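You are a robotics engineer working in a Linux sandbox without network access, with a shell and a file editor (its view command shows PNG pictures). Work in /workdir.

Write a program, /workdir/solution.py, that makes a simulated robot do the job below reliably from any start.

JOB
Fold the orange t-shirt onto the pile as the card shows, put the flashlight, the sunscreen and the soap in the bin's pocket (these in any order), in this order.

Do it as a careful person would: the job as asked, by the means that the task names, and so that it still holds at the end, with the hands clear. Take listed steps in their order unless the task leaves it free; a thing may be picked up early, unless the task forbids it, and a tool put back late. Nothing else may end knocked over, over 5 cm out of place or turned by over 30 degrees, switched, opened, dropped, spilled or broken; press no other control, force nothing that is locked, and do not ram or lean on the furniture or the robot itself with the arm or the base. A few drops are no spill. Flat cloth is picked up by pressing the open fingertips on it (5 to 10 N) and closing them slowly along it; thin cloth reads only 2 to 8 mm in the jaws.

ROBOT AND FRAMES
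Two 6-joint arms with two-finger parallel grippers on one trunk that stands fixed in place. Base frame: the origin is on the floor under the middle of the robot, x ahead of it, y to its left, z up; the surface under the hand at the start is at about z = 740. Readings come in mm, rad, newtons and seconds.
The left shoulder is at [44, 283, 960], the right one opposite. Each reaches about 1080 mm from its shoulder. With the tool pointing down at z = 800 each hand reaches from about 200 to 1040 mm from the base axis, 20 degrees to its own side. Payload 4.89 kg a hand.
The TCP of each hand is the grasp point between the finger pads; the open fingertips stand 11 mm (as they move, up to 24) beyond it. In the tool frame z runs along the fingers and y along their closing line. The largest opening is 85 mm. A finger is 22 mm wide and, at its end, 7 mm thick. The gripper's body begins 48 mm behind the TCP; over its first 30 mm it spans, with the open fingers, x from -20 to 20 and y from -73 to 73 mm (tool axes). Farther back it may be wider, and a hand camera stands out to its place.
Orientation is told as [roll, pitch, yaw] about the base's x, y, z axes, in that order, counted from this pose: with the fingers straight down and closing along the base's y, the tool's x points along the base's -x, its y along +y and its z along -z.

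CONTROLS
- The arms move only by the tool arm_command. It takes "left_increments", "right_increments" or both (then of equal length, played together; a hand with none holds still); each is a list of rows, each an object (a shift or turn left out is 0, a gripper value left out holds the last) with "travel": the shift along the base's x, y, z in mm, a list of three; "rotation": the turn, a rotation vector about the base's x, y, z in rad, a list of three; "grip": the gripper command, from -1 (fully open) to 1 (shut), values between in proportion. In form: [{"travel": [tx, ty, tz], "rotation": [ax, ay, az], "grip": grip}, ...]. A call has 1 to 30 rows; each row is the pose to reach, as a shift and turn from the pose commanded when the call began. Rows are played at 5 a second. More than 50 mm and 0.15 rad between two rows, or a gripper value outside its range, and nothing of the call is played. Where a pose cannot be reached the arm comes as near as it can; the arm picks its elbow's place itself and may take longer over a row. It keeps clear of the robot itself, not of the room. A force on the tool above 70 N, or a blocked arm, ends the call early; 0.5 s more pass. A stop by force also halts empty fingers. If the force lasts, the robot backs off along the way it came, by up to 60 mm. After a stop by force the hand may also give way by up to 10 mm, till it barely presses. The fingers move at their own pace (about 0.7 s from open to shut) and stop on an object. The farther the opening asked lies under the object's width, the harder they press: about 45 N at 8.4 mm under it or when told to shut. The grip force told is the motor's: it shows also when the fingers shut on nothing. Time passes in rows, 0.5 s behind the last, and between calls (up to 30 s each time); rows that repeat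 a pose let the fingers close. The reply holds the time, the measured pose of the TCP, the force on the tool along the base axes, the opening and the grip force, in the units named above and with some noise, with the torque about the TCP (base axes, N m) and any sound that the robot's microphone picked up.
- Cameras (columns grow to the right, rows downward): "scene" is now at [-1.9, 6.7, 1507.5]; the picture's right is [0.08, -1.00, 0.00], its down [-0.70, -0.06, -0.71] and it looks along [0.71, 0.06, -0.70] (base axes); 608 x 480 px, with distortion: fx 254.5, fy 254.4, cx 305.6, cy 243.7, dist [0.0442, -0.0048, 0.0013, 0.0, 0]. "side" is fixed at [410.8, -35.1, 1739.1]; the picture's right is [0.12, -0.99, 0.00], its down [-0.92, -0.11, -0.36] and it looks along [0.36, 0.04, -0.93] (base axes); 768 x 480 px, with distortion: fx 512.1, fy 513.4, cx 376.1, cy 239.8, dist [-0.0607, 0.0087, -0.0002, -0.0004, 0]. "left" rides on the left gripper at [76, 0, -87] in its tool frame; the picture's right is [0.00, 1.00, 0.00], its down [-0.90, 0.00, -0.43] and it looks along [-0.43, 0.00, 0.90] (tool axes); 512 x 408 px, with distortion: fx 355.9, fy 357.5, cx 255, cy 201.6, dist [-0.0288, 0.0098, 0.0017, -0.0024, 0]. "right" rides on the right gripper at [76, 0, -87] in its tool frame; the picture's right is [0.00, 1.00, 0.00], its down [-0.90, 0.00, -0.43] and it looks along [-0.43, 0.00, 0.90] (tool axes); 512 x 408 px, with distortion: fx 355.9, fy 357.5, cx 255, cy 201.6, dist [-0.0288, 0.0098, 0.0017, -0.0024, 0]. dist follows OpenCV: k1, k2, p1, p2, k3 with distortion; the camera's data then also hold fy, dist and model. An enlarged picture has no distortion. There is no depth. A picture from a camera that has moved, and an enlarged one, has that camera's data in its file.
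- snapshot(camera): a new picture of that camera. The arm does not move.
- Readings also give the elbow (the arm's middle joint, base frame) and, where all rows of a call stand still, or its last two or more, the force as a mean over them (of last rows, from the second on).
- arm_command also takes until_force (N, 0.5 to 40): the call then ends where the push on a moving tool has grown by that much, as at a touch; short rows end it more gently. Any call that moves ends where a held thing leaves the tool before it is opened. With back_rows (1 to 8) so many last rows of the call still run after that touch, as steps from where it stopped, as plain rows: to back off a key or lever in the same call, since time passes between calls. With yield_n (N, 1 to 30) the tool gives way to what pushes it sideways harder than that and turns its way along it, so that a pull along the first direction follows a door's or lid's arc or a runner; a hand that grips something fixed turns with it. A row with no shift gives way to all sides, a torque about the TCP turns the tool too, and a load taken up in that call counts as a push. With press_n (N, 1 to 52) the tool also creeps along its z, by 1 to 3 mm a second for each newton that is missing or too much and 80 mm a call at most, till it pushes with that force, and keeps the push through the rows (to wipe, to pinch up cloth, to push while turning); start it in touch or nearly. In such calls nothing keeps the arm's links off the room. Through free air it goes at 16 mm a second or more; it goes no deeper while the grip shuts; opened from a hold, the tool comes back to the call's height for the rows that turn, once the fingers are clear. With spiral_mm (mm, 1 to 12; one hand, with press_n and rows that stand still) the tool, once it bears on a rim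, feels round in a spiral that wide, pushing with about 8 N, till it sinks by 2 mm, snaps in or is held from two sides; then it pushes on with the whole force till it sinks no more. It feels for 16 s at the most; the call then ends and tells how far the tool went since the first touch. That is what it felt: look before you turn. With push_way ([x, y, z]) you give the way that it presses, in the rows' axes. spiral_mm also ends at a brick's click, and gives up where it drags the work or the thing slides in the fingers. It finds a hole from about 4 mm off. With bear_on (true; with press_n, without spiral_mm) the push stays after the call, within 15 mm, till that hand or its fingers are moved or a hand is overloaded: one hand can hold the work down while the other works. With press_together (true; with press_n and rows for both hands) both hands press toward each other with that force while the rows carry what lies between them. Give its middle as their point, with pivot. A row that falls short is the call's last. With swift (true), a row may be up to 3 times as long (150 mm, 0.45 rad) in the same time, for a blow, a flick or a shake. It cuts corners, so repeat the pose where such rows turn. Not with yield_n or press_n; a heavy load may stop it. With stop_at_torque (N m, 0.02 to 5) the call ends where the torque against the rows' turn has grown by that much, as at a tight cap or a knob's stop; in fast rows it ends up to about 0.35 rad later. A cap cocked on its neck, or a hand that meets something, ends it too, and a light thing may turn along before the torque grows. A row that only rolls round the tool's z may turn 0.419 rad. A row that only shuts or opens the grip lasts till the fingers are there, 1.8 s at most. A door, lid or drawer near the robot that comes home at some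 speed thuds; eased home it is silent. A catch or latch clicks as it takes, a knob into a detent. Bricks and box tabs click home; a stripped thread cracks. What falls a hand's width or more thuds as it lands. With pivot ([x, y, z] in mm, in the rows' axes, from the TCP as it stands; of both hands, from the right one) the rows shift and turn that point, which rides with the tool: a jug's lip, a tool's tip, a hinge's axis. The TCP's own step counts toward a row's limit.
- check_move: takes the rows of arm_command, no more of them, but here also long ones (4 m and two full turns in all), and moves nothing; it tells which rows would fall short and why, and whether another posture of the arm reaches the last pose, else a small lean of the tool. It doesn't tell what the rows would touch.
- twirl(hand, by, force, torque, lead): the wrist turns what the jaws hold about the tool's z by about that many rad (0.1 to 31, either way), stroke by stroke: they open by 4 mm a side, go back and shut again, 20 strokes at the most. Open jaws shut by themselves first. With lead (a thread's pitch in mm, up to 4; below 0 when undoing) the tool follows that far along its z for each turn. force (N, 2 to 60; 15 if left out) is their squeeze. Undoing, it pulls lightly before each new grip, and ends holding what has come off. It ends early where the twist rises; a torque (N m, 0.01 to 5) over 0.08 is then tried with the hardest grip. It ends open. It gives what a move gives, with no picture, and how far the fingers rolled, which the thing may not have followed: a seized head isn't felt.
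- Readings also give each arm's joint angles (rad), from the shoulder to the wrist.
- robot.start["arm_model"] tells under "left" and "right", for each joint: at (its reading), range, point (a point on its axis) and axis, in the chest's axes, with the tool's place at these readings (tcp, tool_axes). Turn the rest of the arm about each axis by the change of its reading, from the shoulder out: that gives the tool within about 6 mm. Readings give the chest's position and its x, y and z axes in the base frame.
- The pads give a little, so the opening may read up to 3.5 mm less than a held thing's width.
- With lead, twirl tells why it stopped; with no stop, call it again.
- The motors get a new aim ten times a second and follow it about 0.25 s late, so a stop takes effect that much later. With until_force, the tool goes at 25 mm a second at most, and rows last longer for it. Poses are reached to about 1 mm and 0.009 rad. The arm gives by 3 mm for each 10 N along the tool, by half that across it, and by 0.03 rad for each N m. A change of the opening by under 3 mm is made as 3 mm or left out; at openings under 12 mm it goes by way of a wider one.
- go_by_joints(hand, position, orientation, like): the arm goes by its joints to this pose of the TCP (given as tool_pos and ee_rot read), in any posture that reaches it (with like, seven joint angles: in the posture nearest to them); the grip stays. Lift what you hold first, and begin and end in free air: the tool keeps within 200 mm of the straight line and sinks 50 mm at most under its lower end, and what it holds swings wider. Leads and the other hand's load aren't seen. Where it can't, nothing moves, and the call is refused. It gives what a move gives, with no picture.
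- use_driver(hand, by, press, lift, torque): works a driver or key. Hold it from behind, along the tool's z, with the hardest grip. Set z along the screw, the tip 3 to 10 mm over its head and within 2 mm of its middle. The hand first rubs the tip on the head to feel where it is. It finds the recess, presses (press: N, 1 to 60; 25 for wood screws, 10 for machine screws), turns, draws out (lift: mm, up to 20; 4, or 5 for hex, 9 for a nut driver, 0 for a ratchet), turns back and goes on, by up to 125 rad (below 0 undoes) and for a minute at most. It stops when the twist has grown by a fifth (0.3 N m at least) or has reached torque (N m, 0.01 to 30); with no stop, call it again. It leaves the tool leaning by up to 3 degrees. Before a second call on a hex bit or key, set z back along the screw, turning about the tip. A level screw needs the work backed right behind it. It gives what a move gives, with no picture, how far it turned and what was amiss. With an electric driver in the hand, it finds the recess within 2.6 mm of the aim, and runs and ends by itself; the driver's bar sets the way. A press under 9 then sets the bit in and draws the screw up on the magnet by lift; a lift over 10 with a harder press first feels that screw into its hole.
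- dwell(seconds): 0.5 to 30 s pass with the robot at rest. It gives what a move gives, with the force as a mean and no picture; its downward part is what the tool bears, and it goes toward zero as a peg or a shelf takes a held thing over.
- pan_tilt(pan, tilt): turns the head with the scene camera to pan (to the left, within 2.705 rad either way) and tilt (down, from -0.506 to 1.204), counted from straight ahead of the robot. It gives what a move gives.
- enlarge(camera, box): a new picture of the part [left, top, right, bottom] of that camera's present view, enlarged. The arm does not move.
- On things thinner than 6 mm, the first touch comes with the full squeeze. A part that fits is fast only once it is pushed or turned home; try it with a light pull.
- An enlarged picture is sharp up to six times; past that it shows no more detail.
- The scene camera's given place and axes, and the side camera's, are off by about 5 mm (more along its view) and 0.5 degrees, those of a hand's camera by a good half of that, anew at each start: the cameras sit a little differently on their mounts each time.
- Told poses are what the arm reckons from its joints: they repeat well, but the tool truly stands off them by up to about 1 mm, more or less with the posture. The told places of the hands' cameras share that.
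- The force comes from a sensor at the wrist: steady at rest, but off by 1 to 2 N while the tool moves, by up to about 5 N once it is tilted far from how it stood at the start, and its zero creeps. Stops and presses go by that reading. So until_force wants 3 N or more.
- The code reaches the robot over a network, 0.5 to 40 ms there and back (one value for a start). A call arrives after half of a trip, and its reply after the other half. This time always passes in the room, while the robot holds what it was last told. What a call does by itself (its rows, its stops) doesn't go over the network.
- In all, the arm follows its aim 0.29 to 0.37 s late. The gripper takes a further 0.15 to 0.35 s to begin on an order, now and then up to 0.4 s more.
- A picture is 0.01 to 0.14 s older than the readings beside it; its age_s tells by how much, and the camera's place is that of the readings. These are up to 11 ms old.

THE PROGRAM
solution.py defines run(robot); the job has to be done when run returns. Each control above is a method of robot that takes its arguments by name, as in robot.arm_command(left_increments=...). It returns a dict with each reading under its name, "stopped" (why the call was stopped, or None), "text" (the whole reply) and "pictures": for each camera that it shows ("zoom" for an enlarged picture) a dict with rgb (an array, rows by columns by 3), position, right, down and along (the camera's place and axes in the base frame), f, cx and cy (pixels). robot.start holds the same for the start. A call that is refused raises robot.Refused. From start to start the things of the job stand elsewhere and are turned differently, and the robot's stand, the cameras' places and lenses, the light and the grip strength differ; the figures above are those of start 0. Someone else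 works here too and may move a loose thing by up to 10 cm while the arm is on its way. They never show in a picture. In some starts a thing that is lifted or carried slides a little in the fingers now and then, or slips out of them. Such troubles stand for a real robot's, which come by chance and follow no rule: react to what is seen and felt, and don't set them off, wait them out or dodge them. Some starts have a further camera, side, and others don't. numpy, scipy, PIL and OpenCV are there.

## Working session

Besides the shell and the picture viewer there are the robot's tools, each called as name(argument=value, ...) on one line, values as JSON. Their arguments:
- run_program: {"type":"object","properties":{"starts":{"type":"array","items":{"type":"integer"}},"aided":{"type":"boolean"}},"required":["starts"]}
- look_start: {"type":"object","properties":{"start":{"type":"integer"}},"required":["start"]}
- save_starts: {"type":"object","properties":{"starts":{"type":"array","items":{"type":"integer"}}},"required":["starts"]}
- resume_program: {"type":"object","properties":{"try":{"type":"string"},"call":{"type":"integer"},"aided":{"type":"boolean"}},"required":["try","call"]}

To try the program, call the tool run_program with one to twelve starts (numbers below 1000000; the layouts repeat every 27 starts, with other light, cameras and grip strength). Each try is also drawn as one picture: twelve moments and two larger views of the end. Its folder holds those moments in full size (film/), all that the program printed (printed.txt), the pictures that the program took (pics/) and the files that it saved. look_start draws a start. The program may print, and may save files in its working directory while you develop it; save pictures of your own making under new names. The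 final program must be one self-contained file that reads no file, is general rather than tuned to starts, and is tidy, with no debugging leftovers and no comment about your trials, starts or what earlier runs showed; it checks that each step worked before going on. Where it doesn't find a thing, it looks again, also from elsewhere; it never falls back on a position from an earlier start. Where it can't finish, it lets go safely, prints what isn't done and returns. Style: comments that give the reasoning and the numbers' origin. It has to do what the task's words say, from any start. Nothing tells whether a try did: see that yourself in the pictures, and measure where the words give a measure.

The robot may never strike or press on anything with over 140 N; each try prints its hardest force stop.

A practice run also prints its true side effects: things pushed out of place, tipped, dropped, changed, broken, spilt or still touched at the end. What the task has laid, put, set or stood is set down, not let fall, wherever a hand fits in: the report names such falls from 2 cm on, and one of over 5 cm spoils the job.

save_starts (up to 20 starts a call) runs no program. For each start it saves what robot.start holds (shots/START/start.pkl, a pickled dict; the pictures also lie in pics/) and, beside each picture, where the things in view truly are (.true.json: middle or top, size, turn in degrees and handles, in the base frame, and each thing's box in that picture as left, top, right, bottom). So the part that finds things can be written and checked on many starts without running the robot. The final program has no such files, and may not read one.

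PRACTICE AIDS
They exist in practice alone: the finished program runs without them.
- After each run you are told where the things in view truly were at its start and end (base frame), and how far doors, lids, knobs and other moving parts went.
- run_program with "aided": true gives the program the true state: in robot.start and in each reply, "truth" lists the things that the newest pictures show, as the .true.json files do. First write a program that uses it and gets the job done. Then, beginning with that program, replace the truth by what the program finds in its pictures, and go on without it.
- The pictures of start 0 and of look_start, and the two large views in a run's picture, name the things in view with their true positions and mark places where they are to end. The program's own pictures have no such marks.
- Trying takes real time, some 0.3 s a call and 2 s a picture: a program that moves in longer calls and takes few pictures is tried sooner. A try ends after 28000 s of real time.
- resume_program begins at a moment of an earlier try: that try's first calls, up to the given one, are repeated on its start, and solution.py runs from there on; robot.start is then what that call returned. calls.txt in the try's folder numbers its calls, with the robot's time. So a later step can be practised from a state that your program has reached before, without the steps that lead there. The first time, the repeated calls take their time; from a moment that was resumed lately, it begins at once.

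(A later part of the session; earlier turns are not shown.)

```bash
cd /workdir/dev; cat p1_base.py p2_vision.py
```

```text
import itertools

import numpy as np
import cv2
from scipy import ndimage, optimize
from scipy.spatial.transform import Rotation

HANDS = ("left", "right")
OTHER = {"left": "right", "right": "left"}
SIDE = {"left": 1.0, "right": -1.0}


class Trouble(Exception):
    """A step did not work out; the caller may try it anew."""


def vec(*v):
    return np.array(v, float)


def unit(v):
    v = np.asarray(v, float)
    return v / max(np.linalg.norm(v), 1e-9)


def heading(a):
    return vec(np.cos(a), np.sin(a))


def angle(v):
    return float(np.arctan2(v[1], v[0]))


def perp(v):
    return vec(-v[1], v[0])


def wrap(a, period=2 * np.pi):
    return (a + period / 2) % period - period / 2


def dist(a, b):
    return float(np.linalg.norm(np.asarray(a, float) - b))


def turn2(a):
    return np.array([[np.cos(a), -np.sin(a)], [np.sin(a), np.cos(a)]])


def turn3(a):
    return Rotation.from_rotvec([0, 0, a]).as_matrix()


# ----------------------------------------------------------------------------------------------
# Arms. All places are in the table's frame: x from its front edge inward, y to the left, z up
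# from its top.
# ----------------------------------------------------------------------------------------------

TOOL_DOWN = np.diag([-1.0, 1.0, -1.0])
TIP = 24.0                        # the shut fingertips stand this far beyond the TCP
FAST, BRISK = 600.0, 400.0        # mm/s for an empty hand, and for one that carries the shirt
CAMERA = vec(76, 0, -87)          # the hand camera, in the tool's frame


def tip_length(opening):
    """The fingertips swing on 57 mm links: 24 mm beyond the TCP when shut, 11 mm when open."""
    return TIP - 57.0 + np.sqrt(57.0 ** 2 - (opening / 2 - 6.0) ** 2)


class Pose:
    """Where the shut fingertips are, the yaw of the hand, and its lean: a level vector towards
    where the fingers point, as long as their angle from the vertical. At yaw 0 the jaws close
    along y and the camera is on the -x side."""

    def __init__(self, at, yaw=0.0, lean=(0.0, 0.0)):
        self.at, self.yaw, self.lean = np.array(at, float), float(yaw), np.array(lean, float)

    @property
    def axes(self):
        return Rotation.from_rotvec([self.lean[1], -self.lean[0], 0]).as_matrix() @ turn3(self.yaw) @ TOOL_DOWN

    @property
    def tcp(self):
        return self.at - TIP * self.axes[:, 2]

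    def hull(self, opening):
        """Points on the fingers, which thicken from 7 mm at the tip to the body's 73 mm from the
        middle when open, on the wrist behind them, and on the camera."""
        tip = tip_length(opening)
        fingers = [(x, side * (opening / 2 + out), z) for x in (-12, 12) for side in (-1, 1)
                   for out, z in ((0, tip), (8, tip), (12, tip - 22), (22, tip - 40), (31, -48))]
        wrist = [(*(42 * heading(a)), -78) for a in np.arange(8) * np.pi / 4]
        camera = [(x, y, z) for x in (55, 80, 105) for y in (-25, 0, 25) for z in (-110, -65)]
        return self.tcp + np.array(fingers + wrist + camera) @ self.axes.T

    def moved(self, dx=0.0, dy=0.0, dz=0.0):
        return Pose(self.at + (dx, dy, dz), self.yaw, self.lean)

    def to(self, xy=None, z=None):
        return Pose([*(self.at[:2] if xy is None else xy[:2]), self.at[2] if z is None else z], self.yaw, self.lean)

    def towards(self, other, s):
        return Pose(self.at + s * (other.at - self.at), self.yaw + s * (other.yaw - self.yaw),
                    self.lean + s * (other.lean - self.lean))

    @staticmethod
    def of(tcp, axes, near_yaw):
        z = axes[:, 2]
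        lean = unit(z[:2]) * np.arccos(np.clip(-z[2], -1, 1))
        upright = Rotation.from_rotvec([-lean[1], lean[0], 0]).as_matrix() @ axes @ TOOL_DOWN
        return Pose(tcp + TIP * z, near_yaw + wrap(angle(upright[:, 0]) - near_yaw), lean)


class Arms:
    """Moves the hands along lists of poses and knows what they can reach."""

    # From robot.start["arm_model"]: upper arm plus forearm 817 mm, the wrist 134 mm to the inner
    # side and 100 mm on, the TCP 242 mm from the wrist, the wrist's first joint within 4.76 rad
    # and its last within 3.05 rad. The limits here keep a margin.
    UPPER, FOREARM, OFFSET, WRIST, TOOL = 425.0, 392.0, 134.0, 100.0, 242.0
    STRETCH, BEND, ROLL = 803.0, 4.68, 2.9
    TRUNK = 200.0         # a low forearm has to end this far ahead of the arm's foot to clear the trunk
    HOUSING = 70.0        # radius of the wrist's housings, with 10 mm to spare
    # The table as a flight of steps, each given by its upper front left corner: its top, the bin
    # with the pile, and the things to the right of the bin.
    STEPS = ((0, 2000, 0), (0, 0, 46), (20, -290, 96))

    def __init__(self, robot):
        self.robot = robot
        self.reply = robot.start
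        self.origin, self.yaw = vec(0, 0, 740), 0.0
        self.wall = np.inf
        self.aim = {}
        self.set_frame(self.origin, 0.0)

    def set_frame(self, origin, yaw):
        self.origin, self.yaw, self.turn = np.array(origin, float), yaw, turn3(yaw)
        chest = np.array(self.robot.start["chest position"])
        self.foot = {h: self.from_base(chest + self.robot.start["arm_model"][h]["point"][0]) for h in HANDS}
        self.ahead = self.turn.T @ vec(1, 0, 0)
        for hand in HANDS:
            self.aim[hand] = self.measured(hand)

    def from_base(self, p):
        return self.turn.T @ (np.asarray(p, float) - self.origin)

    def to_base(self, p):
        return self.turn @ np.asarray(p, float) + self.origin

    def measured(self, hand):
        axes = self.turn.T @ Rotation.from_euler("xyz", self.reply[hand + "_ee_rot"]).as_matrix() @ TOOL_DOWN
        tcp = self.from_base(self.reply[hand + "_tool_pos"])
        return Pose.of(tcp, axes, self.arm_plane(hand, tcp - self.TOOL * axes[:, 2]))

    def force(self, hand):
        return self.turn.T @ np.array(self.reply[hand + "_force"])

    def opening(self, hand):
        return self.reply[hand + "_grip_width"]

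    def arm_plane(self, hand, wrist):
        """The heading of the upright plane in which the arm bends."""
        x, y = np.moveaxis(wrist[..., :2] - self.foot[hand][:2], -1, 0)
        return np.arctan2(y, x) + SIDE[hand] * np.arcsin(np.minimum(1.0, self.OFFSET / np.hypot(x, y)))

    def reaches(self, hand, at, yaw, lean):
        """Whether the arm reaches these poses, with its forearm clear of the trunk, of the wall on
        the left and of what stands on the table. The arguments may be arrays of poses."""
        lean = np.asarray(lean, float)
        tilt = np.linalg.norm(lean, axis=-1, keepdims=True)
        along = np.concatenate([lean * np.sinc(tilt / np.pi), -np.cos(tilt)], -1)
        wrist = at - (self.TOOL + TIP) * along
        plane = self.arm_plane(hand, wrist)
        across = np.stack([-np.sin(plane), np.cos(plane), 0 * plane], -1)
        link = np.cross(along, across)
        square = np.linalg.norm(link, axis=-1)      # near 0 the wrist's first and last axes line up
        link = link / square[..., None]
        end = wrist - self.WRIST * link + SIDE[hand] * self.OFFSET * across
        arm = end - self.foot[hand]
        span = np.linalg.norm(arm, axis=-1)
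        out = np.stack([np.cos(plane), np.sin(plane), 0 * plane], -1)
        forearm = np.arctan2((arm * out).sum(-1), arm[..., 2]) + np.arccos(np.clip(
            (self.FOREARM ** 2 + span ** 2 - self.UPPER ** 2) / (2 * self.FOREARM * span), -1, 1))
        bend = forearm + np.arctan2((along * out).sum(-1), -along[..., 2])
        # The link, set upright again with the hand, points where the last joint reads 0.
        zero = link[..., :2] + link[..., 2:] * along[..., :2] / (1 - along[..., 2:])
        roll = yaw - plane - wrap(np.arctan2(zero[..., 1], zero[..., 0]) - plane)
        good = ((span > 230) & (span < self.STRETCH) & (np.abs(roll) < self.ROLL) & (square > 0.45) & (bend < self.BEND)
                & ((arm @ self.ahead > self.TRUNK) | (arm[..., 2] > 60))
                & (np.maximum(end[..., 1], wrist[..., 1]) + self.HOUSING + 15 < self.wall))
        forearm = np.sin(forearm)[..., None] * out + np.cos(forearm)[..., None] * vec(0, 0, 1)
        for back, radius in ((0, self.HOUSING), (120, 55), (240, 55)):
            for corner in self.STEPS:
                good &= np.linalg.norm(np.maximum((end - back * forearm - corner) * (-1, 1, 1), 0), axis=-1) > radius
        return good

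    def balls(self, hand, pose):
        """The arm as a chain of balls: their middles and radii, with the room that the robot's own
        check leaves between its arms."""
        along, foot = pose.axes[:, 2], self.foot[hand]
        wrist = pose.tcp - self.TOOL * along
        across = vec(*perp(heading(self.arm_plane(hand, wrist))), 0)
        inner = -SIDE[hand] * self.OFFSET * across
        bend = wrist - self.WRIST * unit(np.cross(along, across))
        end = bend - inner
        span = dist(end, foot)
        part = (self.UPPER ** 2 - self.FOREARM ** 2 + span ** 2) / (2 * span)
        elbow = foot + part * unit(end - foot) + np.sqrt(max(self.UPPER ** 2 - part ** 2, 0)) * np.cross(unit(end - foot), across)
        links = ((foot + inner, elbow + inner, 85), (elbow + inner, elbow, 85), (elbow, end, 68), (end, bend, 62),
                 (bend, wrist, 62), (wrist, pose.tcp - 60 * along, 60), (pose.tcp - 60 * along, pose.at, 30),
                 (pose.tcp - 87 * along, pose.tcp + pose.axes @ CAMERA, 40))
        return (np.concatenate([np.linspace(a, b, 9) for a, b, _ in links]), np.repeat([r for _, _, r in links], 9))

    def room(self, hand, pose, other=None):
        """The gap between this arm and the other one, which stands where it is unless told."""
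        (a, ra), (b, rb) = self.balls(hand, pose), self.balls(OTHER[hand], other or self.aim[OTHER[hand]])
        return (np.linalg.norm(a[:, None] - b, axis=-1) - ra[:, None] - rb).min()

    def leaning(self, hand, at, yaw, most=1.2, least=0.0):
        """The pose at this place that leans least, or None if there is none."""
        at = np.asarray(at, float)
        out = angle(at - self.foot[hand]) + vec(0, 0.4, -0.4, 0.8, -0.8, 1.2, -1.2)
        leans = (np.arange(least, most + 0.01, 0.04)[:, None, None] * heading(out).T).reshape(-1, 2)
        good = self.reaches(hand, at, yaw, leans)
        return Pose(at, yaw, leans[np.argmax(good)]) if good.any() else None

    def nearest(self, hand, at, yaw, most=1.2, least=0.0):
        """As leaning, but a place out of reach is drawn in towards the arm."""
        at = np.array(at, float)
        for _ in range(40):
            pose = self.leaning(hand, at, yaw, most, least)
            if pose:
                return pose
            at[:2] += 12 * unit(self.foot[hand][:2] - at[:2])
        raise Trouble("the %s arm cannot reach %s" % (hand, at.round()))

    def poses(self, places, yaws, leans, level=False):
        """Poses at these places and yaws, for one hand or both, that the arms reach without meeting,
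        leaning as nearly as they can as asked; None if there are none. With level, a hand adds
        lean only about the line between its fingertips."""
        grid = np.arange(-1.4, 1.41, 0.1)
        free = np.stack(np.meshgrid(grid, grid), -1).reshape(-1, 2)
        options = []
        for hand, place in places.items():
            tried = leans[hand] + (np.arange(-0.85, 0.86, 0.05)[:, None] * heading(yaws[hand]) if level else free)
            tried = tried[(np.linalg.norm(tried, axis=1) < (0.9 if level else 1.45))
                          & self.reaches(hand, place, yaws[hand], tried)]
            cost = np.sum((tried - leans[hand]) ** 2, axis=1)
            options.append([(cost[k], Pose(place, yaws[hand], tried[k])) for k in np.argsort(cost)[:40]])
        for choice in sorted(itertools.product(*options), key=lambda choice: sum(cost for cost, _ in choice))[:400]:
            poses = {hand: pose for hand, (_, pose) in zip(places, choice)}
            # Hands that come down on the table need room on the way there too.
            if len(poses) == 1 or all(self.room("left", poses["left"].moved(dz=a), poses["right"].moved(dz=b)) > 8
                                      for a, b in ((0, 0), (70, 0), (0, 70))[:3 if level else 1]):
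                return poses
        return None

    def call(self, name, **args):
        try:
            reply = getattr(self.robot, name)(**args)
        except self.robot.Refused as refusal:
            raise Trouble("%s was refused: %s" % (name, refusal))
        if "left_tool_pos" in reply:
            self.reply = reply
        return reply

    def play(self, rows, **options):
        """rows: hand -> list of (pose, opening or None), one for each fifth of a second."""
        for first in range(0, len(next(iter(rows.values()))), 30):
            args = {}
            for hand, steps in rows.items():
                start, out = self.aim[hand], []
                for pose, opening in steps[first:first + 30]:
                    row = {"travel": (self.turn @ (pose.tcp - start.tcp)).tolist(),
                           "rotation": (self.turn @ Rotation.from_matrix(pose.axes @ start.axes.T).as_rotvec()).tolist()}
                    if opening is not None:
                        row["grip"] = float(np.clip(1 - opening / 42.5, -1, 1))
                    out.append(row)
                args[hand + "_increments"] = out
            stopped = self.call("arm_command", **args, **options)["stopped"]
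            # Rows count from the commanded pose, which is not told: carry it along, and take the
            # reading instead after a stop, a shortfall, or for a hand at rest and free.
            for hand in HANDS:
                now = self.measured(hand)
                if hand in rows:
                    self.aim[hand] = rows[hand][first:first + 30][-1][0]
                    if stopped or dist(now.at, self.aim[hand].at) > 25:
                        self.aim[hand] = now
                elif np.linalg.norm(self.force(hand)) < 2:
                    self.aim[hand] = now
            if stopped:
                return stopped
        return None

    def rows(self, paths, speed):
        """The rows for these paths, and whether they have to be swift."""
        last = {h: self.aim[h] for h in paths}
        rows = {h: [] for h in paths}
        swift = False
        for k in range(max(len(p) for p in paths.values())):
            goal, count = {}, 1
            for hand, path in paths.items():
                point = path[min(k, len(path) - 1)]
                pose, opening, pace = (*point, speed)[:3] if isinstance(point, tuple) else (point, None, speed)
                goal[hand] = pose, opening
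                spin = np.hypot(pose.yaw - last[hand].yaw, dist(pose.lean, last[hand].lean))
                # A plain row may go 50 mm and 0.15 rad, a swift one three times that.
                count = max(count, int(np.ceil((dist(pose.at, last[hand].at) + 12 * spin) / (pace / 5))),
                            int(np.ceil(spin / (0.13 if pace <= 225 else min(0.4, pace / 1500)))))
< truncated lines 310-440 >
...  return (self.red > 0.24) & (self.blue < 0.02) & (self.red - self.blue > 0.36)

    @property
    def green(self):
        return (self.red < -0.18) & (self.blue < 0.1)

    @property
    def bin_blue(self):
        return (self.red < -0.25) & (self.blue > 0.25)


def opened(mask, size=3):
    return cv2.morphologyEx(mask.astype(np.uint8), cv2.MORPH_OPEN, np.ones((size, size), np.uint8)) > 0


def closed(mask, size):
    disc = cv2.getStructuringElement(cv2.MORPH_ELLIPSE, (size, size))
    return cv2.morphologyEx(mask.astype(np.uint8), cv2.MORPH_CLOSE, disc) > 0


def largest(mask):
    labels, count = ndimage.label(mask)
    return labels == 1 + np.argmax(np.bincount(labels.ravel())[1:]) if count else mask


class Box:
    """A rectangle: its middle, the heading of its length, and its length and width."""

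    def __init__(self, middle, yaw=0.0, size=(0, 0)):
        self.middle, self.yaw, self.size = np.array(middle, float), float(yaw), np.array(size, float)

    @staticmethod
    def around(points, near_yaw=0.0):
        middle, size, degrees = cv2.minAreaRect(np.asarray(points, np.float32))
        yaw = near_yaw + wrap(np.radians(degrees) - near_yaw, np.pi / 2)
        return Box(middle, yaw, size if abs(np.cos(yaw - np.radians(degrees))) > 0.5 else size[::-1])

    def towards(self, other, s):
        return Box(self.middle + s * (other.middle - self.middle), self.yaw + s * (other.yaw - self.yaw))

    def local(self, points):
        return (np.asarray(points, float)[..., :2] - self.middle) @ turn2(self.yaw)

    def place(self, points):
        return self.middle + np.asarray(points, float) @ turn2(self.yaw).T

    @property
    def corners(self):
        return self.place(np.array([[-1, -1], [1, -1], [1, 1], [-1, 1]]) * self.size / 2)

    def clearance(self, points):
        """How far the points lie outside; negative inside."""
        over = np.abs(self.local(points)) - self.size / 2
        return np.linalg.norm(np.maximum(over, 0), axis=-1) + np.minimum(over.max(-1), 0)


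def find_pile(view, low=(0, -450), high=(600, 150)):
    """The outline of the green pile, or None. Seen from aslant, the outline has its near part low
    down and its far part, which tapers, half way up: 16 mm above the table on average."""
    plan = Plan(view, low, high, 16.0)
    mask = largest(opened(plan.sample(Tints(view.rgb).green.astype(np.float32)) > 0.5, 5))
    return plan.outline(mask) if mask.sum() * plan.step ** 2 > 15000 else None


def find_bin(view, pile_middle):
    """The rim of the bin that the pile lies in, or None unless it is seen whole."""
    plan = Plan(view, pile_middle - 330, pile_middle + 330, RIM)
    tints = Tints(view.rgb)
    mask = largest(opened(plan.sample((tints.bin_blue | tints.green).astype(np.float32)) > 0.5))
    if not mask.any():
        return None
    box = Box.around(plan.outline(mask))
    # On a side that faces the camera, the outline is the wall's foot and not its rim.
    camera, sides = box.local(view.position), np.outer((-1, 1), box.size / 2)
    sides += ((camera - sides) * sides > 0) * (sides - camera) * RIM / (view.position[2] - RIM)
    return Box(box.place(sides.mean(0)), box.yaw, BIN) if np.all(np.abs(sides[1] - sides[0] - BIN) < 25) else None


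def fold_setback(view, pile):
    """How far the orange shirt's fold lies behind the near edge of the pile, seen from the front.
    Where it hangs down so far that it hides the pile's foot, -25 is returned."""
    tints, edges = Tints(view.rgb), []
    grid = pile.place(np.dstack(np.meshgrid(np.arange(-190.0, 0), np.arange(-60.0, 61))))
    for colour, z in ((tints.orange, PILE_TOP), (tints.green, 4.0)):
        mask = opened(view.sample(colour, grid, z) > 0.5)
        edges.append(np.where(mask.any(1), mask.argmax(1), np.nan))
    if np.isnan(edges[0]).mean() > 0.5:
        raise Trouble("the shirt is not on the pile")
    return -25.0 if np.isnan(edges[0] - edges[1]).mean() > 0.5 else np.nanmedian(edges[0] - edges[1])


def hanging_fold(view, pile, x):
    """For the folded shirt hanging over the pile's front, at x in the pile's frame: how far it is to
    the left of the pile, and the slope at which its fold rises to the left."""
    tints, middles = Tints(view.rgb), []
    along, across = np.meshgrid(np.arange(160.0), np.arange(-140.0, 141))
    for colour, ahead, z in ((tints.green, along - 170, 25.0), (tints.orange, x + 0 * along, along + 90)):
        mask = largest(opened(view.sample(colour, pile.place(np.dstack([ahead, across])), z) > 0.5, 5))
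        if mask.sum() < 5000:
            return 0.0, 0.0
        # The corners are round, so the sides count from 30 mm behind the edge, and the edge for 130 mm.
        sides = mask[:, int(np.median(mask[mask.any(1)].argmax(1))) + 30:][:, :30]
        middles.append(np.median(sides.argmax(0) - sides[::-1].argmax(0)) / 2)
    edge = np.abs(across[:, 0] - middles[1]) < 65
    return middles[1] - middles[0], np.polyfit(across[edge, 0], mask[edge].argmax(1), 1)[0]


def relief(views, pile):
    """The heights of what lies on the pile, in a 2 mm grid: at each place, the level at which these
    views show the same grain. Places where they agree at no level are left out."""
    grid = pile.place(np.dstack(np.meshgrid(np.arange(-100, 91, 2.0), np.arange(-80, 81, 2.0))))
    lights = [np.log(view.rgb[..., :2].mean(-1, np.float32) + 4) for view in views]
    grains = [ndimage.gaussian_filter(light, 0.8) - ndimage.gaussian_filter(light, 6) for light in lights]

    def likeness(a, b):
        ab, aa, bb = (ndimage.gaussian_filter(product, 5) for product in (a * b, a * a, b * b))
        return ab / np.sqrt(aa * bb + 1e-9)

    levels = np.arange(0, 75, 1.5)
    scores = np.array([np.mean([likeness(*pair) for pair in itertools.combinations(
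        [view.sample(grain, grid, PILE_TOP + z) for view, grain in zip(views, grains)], 2)], 0) for z in levels])
    return levels[scores.argmax(0)][scores.max(0) > min(0.6, np.median(scores.max(0)))]


def find_edge(view, point, yaws, gaps, span):
    """A table edge: the line with a heading out of yaws, a distance out of gaps short of the point,
    where the dark floor gives way to the bright top most clearly. span is the part of the line that
    is looked at. Returns the heading across the edge, the distance and the mean step in brightness."""
    fine = gaps[1] - gaps[0]
    plan = Plan(view, point - 300 * fine, point + 300 * fine, 0.0, fine)
    tints = Tints(view.rgb)
    light, seen = plan.sample(tints.light), ndimage.binary_erosion(plan.seen, iterations=3)
    top = plan.sample((np.hypot(tints.red, tints.blue) < 0.12).astype(np.float32))
    along = np.arange(span[0], span[1], 10.0)
    best = (0.0, 0.0, 0.0)
    for yaw in yaws:
        line = point - gaps[:, None, None] * heading(yaw) + along[:, None] * perp(heading(yaw))
        inner, outer = line + 2 * fine * heading(yaw), line - 2 * fine * heading(yaw)
        step = np.clip(plan.at(light, inner) - plan.at(light, outer), 0, 1.5) * plan.at(top, inner)
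        score = (step * plan.at(seen, outer, 0)).mean(1)
        if score.max() > best[2]:
            best = (yaw, gaps[np.argmax(score)], score.max())
    return best


# The shirt lying flat, measured in a picture of it: along from the middle of its hem, and across.
# The sleeves, which reach 245 mm from its middle, are left out because they lie as they fall.
LENGTH, NECK, HALF_BODY, ARMPIT = 441.0, 428.0, 152.0, 257.0
HEM_LINE = [(0, 0), (0, HALF_BODY), (ARMPIT - 30, HALF_BODY)]
TOP_LINE = [(NECK, 0), (LENGTH, 49), (410, 100)]
SEAMS = np.concatenate([np.linspace(a, b, int(dist(a, b) / 12) + 2) * (1, side) for line in (HEM_LINE, TOP_LINE)
                        for a, b in zip(line, line[1:]) for side in (1, -1)])


class Cloth:
    """The orange shirt as one view shows it, taken to lie at height z."""

    def __init__(self, view, z=3.0):
        self.plan = Plan(view, (-160, -460), (600, 720), z)
        orange = largest(closed(opened(self.plan.sample(Tints(view.rgb).orange.astype(np.float32)) > 0.5), 5))
        self.mask = ndimage.binary_fill_holes(orange)
        self.area = self.mask.sum() * self.plan.step ** 2
        if self.area < 4000:
            raise Trouble("the shirt is not in view")
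        # The print on the chest leaves holes of some 3000 mm2 in the orange.
        self.print = self.plan.xy[self.mask & ~orange]
        self.print_shows = len(self.print) * self.plan.step ** 2 > 900
        self.points = self.plan.xy[self.mask]
        self.outline = self.plan.outline(self.mask)
        self.whole = bool(self.plan.seen[ndimage.binary_dilation(self.mask, iterations=2)].all())

    def tip(self, score, reach=35.0):
        """The point of the outline that scores best, and the direction from it into the cloth."""
        ring = np.roll(self.outline, -int(np.argmax(score)), 0)
        far = np.linalg.norm(ring - ring[0], axis=1) > reach
        ahead, behind = ring[np.argmax(far)] - ring[0], ring[::-1][np.argmax(far[::-1])] - ring[0]
        return ring[0], heading(angle(ahead) + (angle(behind) - angle(ahead)) % (2 * np.pi) / 2)

    def edge(self, frame, way, at, band=8.0):
        """How far the cloth reaches in a direction (one of the frame's axes, either way), at this
        place on the frame's other axis."""
        local = frame.local(self.outline)
        near = np.abs(local[:, int(way[0] != 0)] - at) < band
        return (local[near] @ way).max() if near.any() else -np.inf

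    def body(self, yaws, right=HALF_BODY, left=HALF_BODY):
        """Fits the flat shirt's outline, folded in to these half widths, starting from each of these
        headings. Returns its frame, from the hem's middle towards the collar, and how far each
        point of SEAMS lies inside."""
        seams = np.column_stack([SEAMS[:, 0], np.clip(SEAMS[:, 1], -right, left)])
        depth = self.plan.step * (ndimage.distance_transform_edt(self.mask) - ndimage.distance_transform_edt(~self.mask))

        def misfit(p):
            return self.plan.at(depth, Box(p[:2], p[2] / 200).place(seams))

        fits = [optimize.least_squares(misfit, [*(self.points.mean(0) - 230 * heading(yaw)), 200 * yaw], loss="cauchy",
                                       f_scale=8, jac=lambda p: np.column_stack(
                                           [(misfit(p + step) - misfit(p - step)) / 4 for step in 2 * np.eye(3)]))
                for yaw in yaws]
        best = min(fits, key=lambda fit: fit.cost).x
        return Box(best[:2], wrap(best[2] / 200)), misfit(best)


# The small things: the size of the coloured body, its length first, and how far its long edges are
# rounded off. The sunscreen's white cap, 22 mm across, makes it 94 mm long.
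BODIES = {"sunscreen": ((71, 44, 26), 4), "soap": ((84, 52, 28), 2), "flashlight": ((90, 30, 30), 9)}
CAP = np.array([(*(11 * heading(a)), z) for a in np.arange(12) * np.pi / 6 for z in (71, 94)])


class Thing(Box):
    """A small thing's footprint, its height, and the part of its picture that these explain."""

    def __init__(self, name, middle, yaw, size, height, match=1.0):
        super().__init__(middle, yaw, size)
        self.name, self.height, self.match = name, height, match


def thing_outline(view, name, pile):
    """The outline of the thing's colour, as cast on the table from the camera, or None. It is
    sought from the bin rightwards, but not on the pile, where the shirt's print has such colours."""
    tints = Tints(view.rgb)
    # The soap reads (0.35, 0.70), the sunscreen (0.14, -0.7 to -1.2) and the flashlight (1.45, -0.13).
    mask = {"soap": (tints.red > 0.14) & (tints.blue > 0.33),
            "sunscreen": (tints.blue < -0.36) & (tints.red > -0.05) & (tints.red < 0.3),
            "flashlight": (tints.red + tints.blue > 0.45) & (np.abs(tints.blue + 0.2) < 0.3)}[name]
    parts = []
    for contour in cv2.findContours(opened(mask).astype(np.uint8), cv2.RETR_EXTERNAL, cv2.CHAIN_APPROX_SIMPLE)[0]:
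        outline = view.on_plane(contour[:, 0], 0.0).astype(np.float32)
        x, y = outline.mean(0)
        if -100 < x < 650 and -800 < y < 10 and pile.clearance(view.on_plane(contour[:, 0], 70.0).mean(0)) > 0:
            parts.append(outline)
    main = max(parts, key=cv2.contourArea, default=None)
    if main is None or cv2.contourArea(main) < 300:
        return None
    if name != "flashlight":
        return main
    # A black grip parts its red head from its red tail.
    return cv2.convexHull(np.concatenate([part for part in parts if dist(part.mean(0), main.mean(0)) < 85]))[:, 0]


def find_thing(view, name, pile):
    """Draws the thing lying on each of its faces and turned every way, and returns what covers its
    outline best; None if it is not in view."""
    outline = thing_outline(view, name, pile)
    if outline is None:
        return None
    camera, low = view.position, outline.min(0) - 60

    def drawn(shape, *hiding):
        image = np.zeros((np.ptp(outline, axis=0).astype(int) + 120)[::-1], np.uint8)
        for points in (shape, *hiding):
            cv2.fillPoly(image, [np.round(8 * (points - low)).astype(np.int32)], int(points is shape), shift=3)
        moments = cv2.moments(image)
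        return image, vec(moments["m10"], moments["m01"]) / max(moments["m00"], 1)

    def cast(box, corners):
        points = camera[:2] + (box.place(corners[:, :2]) - camera[:2]) * camera[2] / (camera[2] - corners[:, 2:])
        return cv2.convexHull(points.astype(np.float32))[:, 0]

    seen, middle = drawn(outline)
    size, round_by = BODIES[name]
    fits = []
    for order in ((0, 1, 2), (1, 2, 0), (0, 2, 1)):
        length, width, height = np.take(size, order)
        capped = name == "sunscreen" and order[2] == 0
        box, blur = Box(middle + low), 0.0
        for box.yaw in np.radians(np.arange(0, 180, 3)):
            for _ in range(2 if box.yaw else 6):
                body = np.array([np.multiply(signs, (np.subtract(size, cut) / 2 + blur)) for signs in
                                 itertools.product((-1, 1), repeat=3) for cut in ((0, 2 * round_by, 0), (0, 0, 2 * round_by))])
                image, found = drawn(cast(box, body[:, order] + (0, 0, height / 2)), *[cast(box, CAP)] * capped)
                box.middle = box.middle + (middle - found) * (1 - height / 2 / camera[2])
                # Blur makes a strong colour spread, by up to 2 mm.
                blur = np.clip(blur + 8 * (1 - image.sum() / seen.sum()), -1, 2)
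            # Lying down, the sunscreen may have its cap at either end.
            footprint = (length + 46 * (name == "sunscreen" and not capped), width)
            fits.append(Thing(name, box.middle, box.yaw, footprint, 94 if capped else height,
                              np.sum(image & seen) / np.sum(image | seen)))
    # The way in which it stands as a rule gets the benefit of the doubt.
    return max(fits, key=lambda thing: thing.match + 0.08 * (thing.height in (94, size[2] * (name != "sunscreen"))))
```

```bash
cd /workdir/dev; sed -n 305,411p p1_base.py; sed -n 1,35p p2_vision.py; cat p3_work.py
```

```text
                goal[hand] = pose, opening
                spin = np.hypot(pose.yaw - last[hand].yaw, dist(pose.lean, last[hand].lean))
                # A plain row may go 50 mm and 0.15 rad, a swift one three times that.
                count = max(count, int(np.ceil((dist(pose.at, last[hand].at) + 12 * spin) / (pace / 5))),
                            int(np.ceil(spin / (0.13 if pace <= 225 else min(0.4, pace / 1500)))))
                swift = swift or pace > 225
            for hand, (pose, opening) in goal.items():
                rows[hand] += [(last[hand].towards(pose, (i + 1) / count), opening) for i in range(count)]
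                last[hand] = pose
        return rows, swift

    def move(self, paths, speed=225.0, **options):
        """paths: hand -> waypoints, each a pose or (pose, opening[, speed]); the waypoints of two
        hands are passed together. Speeds are in mm/s. Returns why it was stopped, if it was."""
        rows, swift = self.rows(paths, speed)
        return self.play(rows, **options, **({"swift": True} if swift else {}))

    def travel(self, paths):
        """Moves empty hands fast: together, or one after the other where the arms would meet."""
        def gap(stages):
            now, least = dict(self.aim), 0.0
            for stage in stages:
                for row in zip(*self.rows(stage, FAST)[0].values()):
                    now.update((hand, pose) for hand, (pose, _) in zip(stage, row))
                    least = min(least, self.room("left", now["left"], now["right"]))
            return least

        plans = [[paths]] + [[{h: paths[h]} for h in order if h in paths] for order in (HANDS, HANDS[::-1])]
        for stage in max(plans, key=gap):
            stopped = self.move(stage, FAST)
            if stopped:
                raise Trouble("a move was stopped: %s" % stopped)

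    def go(self, hand, *path, **options):
        return self.move({hand: path}, **options)

    def picture(self, camera):
        return View(self.call("snapshot", camera=camera)["pictures"][camera], self)

    def close_up(self, target):
        """Turns the head to this place and enlarges the middle of its picture."""
        head = self.robot.start["pictures"]["scene"]
        x, y, z = self.to_base(target) - head["position"]
        self.call("pan_tilt", pan=angle((x, y)), tilt=float(np.arctan2(-z, np.hypot(x, y))))
        box = (head["cx"], head["cy"]) * 2 + head["f"] * vec(-0.3, -0.26, 0.3, 0.26)
        return View(self.call("enlarge", camera="scene", box=[int(v) for v in box])["pictures"]["zoom"], self)


class View:
    """A picture and its camera, in the table's frame."""

    def __init__(self, shot, arms):
        self.rgb = np.ascontiguousarray(shot["rgb"])
        self.position = arms.from_base(shot["position"])
        self.axes = np.array([arms.turn.T @ np.asarray(shot[k], float) for k in ("right", "down", "along")])
        self.lens = np.array([[shot["f"], 0, shot["cx"]], [0, shot.get("fy") or shot["f"], shot["cy"]], [0, 0, 1]])
        self.dist = np.zeros(5) if shot.get("dist") is None else np.asarray(shot["dist"], float)

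    def project(self, points):
        x, y, z = np.moveaxis((np.asarray(points, float) - self.position) @ self.axes.T, -1, 0)
        x, y = x / np.maximum(z, 1), y / np.maximum(z, 1)
        k1, k2, p1, p2, k3 = self.dist
        r2 = np.minimum(x * x + y * y, 3.0)
        gain = 1 + r2 * (k1 + r2 * (k2 + r2 * k3))
        x, y = x * gain + 2 * p1 * x * y + p2 * (r2 + 2 * x * x), y * gain + p1 * (r2 + 2 * y * y) + 2 * p2 * x * y
        return np.stack([x, y], -1) * self.lens[[0, 1], [0, 1]] + self.lens[:2, 2]

    def sample(self, image, places, z):
        """What an image that lies over this picture shows at a grid of places, at the heights z."""
        pixels = self.project(np.dstack([places, np.broadcast_to(z, places.shape[:2])])).astype(np.float32)
        return cv2.remap(image.astype(np.float32), pixels[..., 0], pixels[..., 1], cv2.INTER_LINEAR)

    def rays(self, pixels):
        flat = cv2.undistortPoints(np.asarray(pixels, float).reshape(-1, 1, 2), self.lens, self.dist)[:, 0]
        return np.column_stack([flat, np.ones(len(flat))]) @ self.axes

    def on_plane(self, pixels, z):
        rays = self.rays(pixels)
        return (self.position + rays * ((z - self.position[2]) / np.minimum(rays[:, 2:], -1e-3)))[:, :2]


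class Plan:
    """A view redrawn as seen from straight above, for things at height z. Rows run along x and
    columns along y."""

    def __init__(self, view, low, high, z=0.0, step=2.0):
        self.low, self.step = np.array(low, float), step
        x, y = np.meshgrid(np.arange(low[0], high[0], step), np.arange(low[1], high[1], step), indexing="ij")
        self.xy = np.stack([x, y], -1)
        self.pixels = view.project(np.stack([x, y, np.full_like(x, z)], -1)).astype(np.float32)
        self.rgb = self.sample(view.rgb)
        self.seen = self.sample(np.full(view.rgb.shape[:2], 255, np.uint8)) == 255

    def sample(self, image):
        return cv2.remap(image, self.pixels[..., 0], self.pixels[..., 1], cv2.INTER_LINEAR)

    def at(self, image, points, order=1):
        index = (np.asarray(points, float) - self.low) / self.step
        return ndimage.map_coordinates(image.astype(np.float32), np.moveaxis(index, -1, 0), order=order, mode="nearest")

    def outline(self, mask):
        """The outline of the mask's largest part, anticlockwise seen from above."""
        found = cv2.findContours(mask.astype(np.uint8), cv2.RETR_EXTERNAL, cv2.CHAIN_APPROX_NONE)[0]
        points = max(found, key=cv2.contourArea)[:, 0, ::-1] * self.step + self.low
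        return points if cv2.contourArea(points.astype(np.float32), True) > 0 else points[::-1]


# ----------------------------------------------------------------------------------------------
# Seeing
# ----------------------------------------------------------------------------------------------

TABLE_TINT = vec(0.08, -0.19)     # log(red / green) and log(blue / green) of the table top
TABLE_WIDTH = 1235.0              # its left edge stands at a wall
BIN = vec(400.0, 265.0)           # length and width at the rim
PILE = vec(229.0, 189.0)          # length and width of the folded shirts in it
RIM, PILE_TOP = 36.0, 46.0


class Tints:
    """Colours as log ratios to green. They hardly change with shade, and the camera's cast is
    taken out by way of the table, which then reads 0, 0."""

    def __init__(self, rgb, blur=0.8):
        light = np.log(cv2.GaussianBlur(rgb.astype(np.float32), (0, 0), blur) + 4)
        self.light = light[..., 1]
        red, blue = light[..., 0] - self.light, light[..., 2] - self.light
        top = (np.hypot(red - TABLE_TINT[0], blue - TABLE_TINT[1]) < 0.12) & (self.light > 4.4)
        cast = (np.median(red[top]), np.median(blue[top])) if top.sum() > 200 else TABLE_TINT
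        self.red, self.blue = red - cast[0], blue - cast[1]
        self.table_light = np.median(self.light[top]) if top.sum() > 200 else 5.1

    # Thresholds lie about half way between the table and the thing: the shirt reads (0.48, -0.36),
    # the pile (-0.35, -0.19) and the bin (-0.53, 0.50).
    @property
    def orange(self):
        return (self.red > 0.24) & (self.blue < 0.02) & (self.red - self.blue > 0.36)

    @property
    def green(self):
        return (self.red < -0.18) & (self.blue < 0.1)

    @property
# ----------------------------------------------------------------------------------------------
# The work place and the moves that handle cloth
# ----------------------------------------------------------------------------------------------

FREE = vec(235.0, 270.0)          # the middle of the free part of the table, left of the bin


class Work:
    def __init__(self, robot):
        self.arms = Arms(robot)
        self.bin = self.pile = None
        self.bulk = {}        # for a hand that holds cloth: the way it leaves the fingers, counted from the yaw

    def survey(self):
        """Finds the table, the bin and the pile, and sets the table's frame."""
        arms = self.arms
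        view = View(arms.robot.start["pictures"]["scene"], arms)
        for pan in (0.0, 0.5, -0.5, 1.0, -1.0, None):
            outline = find_pile(view, (-200, -1200), (1300, 1200))
            if outline is not None:
                break
            if pan is None:
                raise Trouble("the pile is nowhere to be seen")
            self.travel({})
            arms.call("pan_tilt", pan=pan, tilt=0.75)
            view = arms.picture("scene")
        pile = Box.around(outline).middle
        yaw, gap, _ = find_edge(view, pile, angle(pile) + np.radians(np.arange(-40, 40, 1.0)),
                                np.arange(220, 450, 3.0), (-250, 450))
        _, right, _ = find_edge(view, pile, [yaw + np.pi / 2], np.arange(250, 600, 3.0), (-250, 250))
        # The head sees the lower edge of the table's front, which seems 22 mm nearer.
        gap -= 22
        arms.set_frame(arms.to_base([*(pile - gap * heading(yaw) + 160 * perp(heading(yaw))), 0]), yaw)
        arms.wall = TABLE_WIDTH - right - 160
        self.travel({"left": [self.rise("left", 330), self.view_pose("left", (170, 300))],
                     "right": [self.rise("right", 330), self.view_pose("right", (250, -230), 520)]})
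        yaw, gap, _ = find_edge(arms.picture("left"), vec(200, 250), np.radians(np.arange(-2, 2.1, 0.25)),
                                np.arange(160, 240, 1.5), (-250, 250))
        for target, height in (((250, -230), 520), ((250, -160), 620), ((170, -200), 620)):
            view = self.look(target, height, "right")
            outline = find_pile(view)
            box = outline is not None and find_bin(view, Box.around(outline).middle)
            if box:
                break
        else:
            raise Trouble("the bin is nowhere to be seen")
        origin = vec(200, 250) - gap * heading(yaw)
        origin += perp(heading(yaw)) * np.max((box.corners - origin) @ perp(heading(yaw)))
        self.set_bin(Box((box.middle - origin) @ turn2(yaw), box.yaw - yaw, BIN))
        arms.wall -= origin[1]
        arms.set_frame(arms.to_base([*origin, 0]), arms.yaw + yaw)

    def set_bin(self, box):
        """The pile lies in the middle of the bin's large compartment."""
        self.bin, self.pile = box, Box(box.place((53, 0)), box.yaw, PILE)

    def view_pose(self, hand, target, height=620.0, yaw=0.0):
        """A pose from which the hand's camera has the target amid the part of its picture that the
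        fingers leave free: that lies 0.34 rad ahead of the tool's axis."""
        for tilt in np.arange(0.06, 0.9, 0.06):
            for way in (0, 0.3, -0.3, 0.6, -0.6, 0.9, -0.9):
                pose = Pose((0, 0, 0), yaw + way, tilt * heading(yaw + way))
                camera = vec(*(target - height * np.tan(tilt + 0.34) * heading(pose.yaw)), height)
                pose.at = camera - pose.axes @ (CAMERA - (0, 0, TIP))
                if self.arms.reaches(hand, pose.at, pose.yaw, pose.lean):
                    return pose
        raise Trouble("the %s camera cannot see %s" % (hand, target))

    def rise(self, hand, z=130.0):
        """The waypoint that takes a low hand straight up, clear of everything on the table."""
        now = self.arms.aim[hand]
        return self.arms.nearest(hand, now.to(z=max(z, now.at[2])).at, now.yaw, 1.45, np.linalg.norm(now.lean))

    def rest_pose(self, hand):
        """High up in front of its own shoulder, out of the other arm's way."""
        arms = self.arms
        return arms.nearest(hand, (*(arms.foot[hand] + 520 * arms.ahead)[:2], 400), angle(arms.ahead))

    def travel(self, paths):
        """Moves empty hands. One that has no path and holds nothing goes to rest meanwhile."""
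        for hand in HANDS:
            if hand not in paths and hand not in self.bulk and dist(self.arms.aim[hand].at, self.rest_pose(hand).at) > 20:
                paths[hand] = [self.rise(hand), self.rest_pose(hand)]
        if paths:
            self.arms.travel(paths)

    def look(self, target, height=620.0, hand="left", yaw=0.0):
        """A view of the target by this hand's camera, with its fingers open."""
        pose = self.view_pose(hand, vec(*target), height, yaw)
        if dist(self.arms.aim[hand].at, pose.at) > 5:
            self.travel({hand: [(self.rise(hand), 85.0), pose, pose]})
        return self.arms.picture(hand)

    def clear_of_bin(self, pose, opening):
        """Whether the fingers and the camera stay off the bin's rim."""
        points = pose.hull(opening)
        return not np.any((self.bin.clearance(points) < 6) & (points[:, 2] < RIM + 14))

    def pinch_pose(self, hand, place, yaw, opening, slack=0.6, height=0.0):
        """The pose that sets both fingertips on the table round this place, with a yaw near the one
        asked or its reverse, or None. The hand leans only about the line between its fingertips,
        so that both touch."""
        arms = self.arms
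        if place[0] < 6:
            return None
        turn, flip, tilt = (a.ravel() for a in np.meshgrid(
            np.linspace(-slack, slack, 13), np.arange(-2, 3) * np.pi, np.arange(-0.8, 0.81, 0.05)))
        yaws = yaw + turn + flip
        way = heading(yaws).T
        # A leaning finger touches with its rear corner, 11 mm from its middle.
        at = np.column_stack([place + way * np.clip(40 * tilt, -8, 8)[:, None], height + 11 * np.abs(np.sin(tilt))])
        lean = way * tilt[:, None]
        good = arms.reaches(hand, at, yaws, lean) & arms.reaches(hand, at + (0, 0, 70), yaws, lean)
        cost = 1.5 * np.abs(tilt) + np.abs(turn) + 0.1 * np.abs(yaws - angle(place - arms.foot[hand][:2]))
        for k in [k for k in np.argsort(cost) if good[k]][:150]:
            pose = Pose(at[k], yaws[k], lean[k])
            if self.clear_of_bin(pose, opening) and (OTHER[hand] not in self.bulk
                                                     or min(arms.room(hand, pose.moved(dz=dz)) for dz in (0, 70)) > 0):
                return pose
        return None

    def touch(self, hand, pose, deeper):
        """Goes down from over this pose till the fingers bear on something. Returns the pose that
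        presses a little deeper: the arm gives 0.3 mm for each newton."""
        if not self.arms.go(hand, pose.moved(dz=-14), until_force=4):
            raise Trouble("the fingers met nothing")
        return self.arms.aim[hand].moved(dz=-deeper)

    def pinch(self, poses, opening, inward, above=12.0, deeper=1.3):
        """Presses the open fingertips of each hand on the cloth, with about 6 N, and shuts them
        along it. inward is the way from there into the cloth."""
        arms = self.arms
        self.travel({h: [(self.rise(h, 70), opening), (pose.moved(dz=70), opening), (pose.moved(dz=above), opening, 200)]
                     for h, pose in poses.items()})
        pressed = {h: self.touch(h, pose, deeper) for h, pose in poses.items()}
        # The fingers grow longer as they shut, and the hand rises with them.
        arms.play({h: [(pose.moved(dz=0.8 * (TIP - tip_length(opening))), 0.0)] for h, pose in pressed.items()})
        for hand, pose in poses.items():
            self.bulk[hand] = angle(inward) - pose.yaw
        self.check_hold()

    def tip_pose(self, hand, tip, inward):
        return self.pinch_pose(hand, tip + 17 * inward, angle(inward), 40.0, 1.2)

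    def pinch_tip(self, hand, tip, inward, above=12.0):
        pose = self.tip_pose(hand, tip, inward)
        if pose is None:
            raise Trouble("the %s hand cannot get at the shirt" % hand)
        self.pinch({hand: pose}, 40.0, inward, above)

    def check_hold(self):
        # Cloth reads 1.7 mm or more in the jaws, and empty jaws 0.
        for hand in self.bulk:
            if self.arms.opening(hand) < 0.8:
                raise Trouble("the %s hand has no hold of the shirt" % hand)

    def carry(self, waypoints, speed):
        """Moves the hands that hold the cloth. Each waypoint gives a pose for each of them."""
        stopped = self.arms.move({h: [point[h] for point in waypoints] for h in waypoints[0]}, speed)
        if stopped:
            raise Trouble("the move was stopped: %s" % stopped)
        self.check_hold()

    def let_go(self, hands, away=(0.0, 0.0)):
        """Opens just enough to free the cloth, and fully once the fingers have drawn off it."""
        arms = self.arms
        arms.move({h: [(arms.aim[h], 26.0), (arms.aim[h].moved(*away, 20), 26.0), (arms.aim[h].moved(*away, 45), 50.0)]
                   for h in hands})
        for hand in hands:
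            self.bulk.pop(hand, None)

    def yaw_for(self, hand, way):
        """The yaw at which the held cloth leaves the fingers towards this heading."""
        plane = angle(self.arms.aim[hand].at - self.arms.foot[hand])
        return plane + np.clip(wrap(way - self.bulk[hand] - plane), -2.5, 2.5)

    def press_paths(self, hand, places, yaws, slack, height):
        """Lists of poses that keep both open fingertips on the cloth along these places, with these
        yaws or their reverse, give or take slack; the most upright first."""
        turn, flip, tilt = (a.ravel() for a in np.meshgrid(
            np.linspace(-slack, slack, 21), np.arange(-3, 4) * np.pi, np.arange(-0.8, 0.81, 0.1)))
        yaws = yaws + (turn + flip)[:, None]
        lean = tilt[:, None, None] * np.moveaxis(heading(yaws), 0, -1)
        z = height + 11 * np.abs(np.sin(tilt)) - (TIP - tip_length(85.0)) * np.cos(tilt)
        at = np.concatenate([np.broadcast_to(places, lean.shape), np.broadcast_to(z[:, None, None], (*yaws.shape, 1))], -1)
        good = (self.arms.reaches(hand, at, yaws, lean) & self.arms.reaches(hand, at + (0, 0, 65), yaws, lean)).all(1)
        cost = np.abs(tilt) + 0.2 * np.abs(turn) + 0.05 * np.abs(yaws.mean(1) + 0.5 * SIDE[hand])
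        paths = ([Pose(*pose) for pose in zip(at[k], yaws[k], lean[k])] for k in np.argsort(cost) if good[k])
        return list(itertools.islice((path for path in paths if self.clear_of_bin(path[-1], 85.0)), 120))

    def slide(self, frames, spots=((0, 0),), slack=np.pi / 2, height=0.0):
        """Slides the cloth from the first of these frames through the others. The open fingertips
        press on it at one or two spots of the frame, side by side across it give or take slack. Cloth
        holds on the pads and on itself better than on what it lies on, so it follows as one piece."""
        arms = self.arms
        steps = [a.towards(b, s) for a, b in zip(frames, frames[1:]) for s in np.linspace(0, 1, 5)]
        yaws = np.array([step.yaw for step in steps])

        def ways(hand, spot):
            return self.press_paths(hand, [step.place(spot) for step in steps], yaws, slack, height)

        if len(spots) == 2:
            options = ({"right": right, "left": left}
                       for right, left in itertools.product(ways("right", spots[0])[:16], ways("left", spots[1])[::2])
                       if all(arms.room("left", left[k].moved(dz=a), right[k].moved(dz=b)) > 8
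                              for k, a, b in ((0, 22, 0), (0, 0, 0), (0, 65, 65), (-1, 0, 0))))
        else:
            options = ({hand: path} for hand in HANDS for path in ways(hand, spots[0]))
        paths = next(options, None)
        if paths is None and len(spots) == 1:
            raise Trouble("the hands cannot slide the shirt there")
        if paths is None:
            # One hand alone would bend the cloth. It moves each spot by 35 mm, till both hands reach.
            part = min(1.0, 35 / dist(steps[0].middle, steps[-1].middle))
            between = steps[0].towards(steps[-1], part)
            for spot in spots:
                self.slide([steps[0], between], [spot])
            return self.slide([between, steps[-1]], spots) if part < 1 else None
        self.travel({h: [(self.rise(h), 85.0), path[0].moved(dz=65), (path[0].moved(dz=22), 85.0, 200)]
                     for h, path in paths.items()})
        for hand, path in paths.items():
            dz = self.touch(hand, path[0], 2.2).at[2] - path[0].at[2]
            paths[hand] = [pose.moved(dz=dz) for pose in (*path, path[-1], path[-1].moved(dz=40))]
        arms.move(paths, 130)

    def find_shirt(self):
        """The shirt, wherever it lies: seen whole if that can be."""
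        seen = []
        for hand, target in (("left", FREE), ("right", self.pile.middle), ("left", (80, 100))):
            try:
                seen.append(Cloth(self.look(target, hand=hand), 10))
            except Trouble:
                continue
            if seen[-1].whole:
                break
        if not seen:
            raise Trouble("the shirt is nowhere to be seen")
        return max(seen, key=lambda cloth: cloth.area)

    def fetch(self):
        """Lifts the shirt from wherever it lies, so that it falls open, and lays it on the free part
        of the table. A folded shirt's open end is its far one, as a rule."""
        cloth = self.find_shirt()
        inner = cloth.plan.xy[ndimage.binary_erosion(cloth.mask, iterations=11)][::25]
        for hand, place in itertools.product(HANDS, inner[np.argsort(-inner[:, 0])]):
            height = (PILE_TOP + 8) * (self.pile.clearance(place) < -10)
            # Seen from the front, what lies on the pile seems some 20 mm farther off.
            pose = self.pinch_pose(hand, place - (0.4 * height, 0), 0.0, 40.0, 1.2, height)
            if pose:
                self.pinch({hand: pose}, 40.0, vec(-1, 0), above=35)
                return self.put_down()
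        raise Trouble("no hand can get at the shirt")

    def put_down(self):
        """Lays down whatever the hands hold of the shirt on the free part of the table."""
        arms = self.arms
        holding = [hand for hand in self.bulk if arms.opening(hand) > 0.8]
        keep = ["left"] if "left" in holding else holding
        if set(self.bulk) - set(keep):
            self.let_go(set(self.bulk) - set(keep))
        for hand in keep:
            self.travel({})
            yaw = arms.aim[hand].yaw
            path = [self.rise(hand, 300), *[arms.nearest(hand, (x, FREE[1], z), yaw) for x, z in ((200, 480), (330, 50))]]
            arms.go(hand, *path, speed=BRISK)
            self.let_go([hand])

    def recover(self):
        """After a mishap, frees the hands: gently if that can be."""
        try:
            self.put_down()
        except Trouble:
            self.let_go(list(self.bulk) or HANDS)
```

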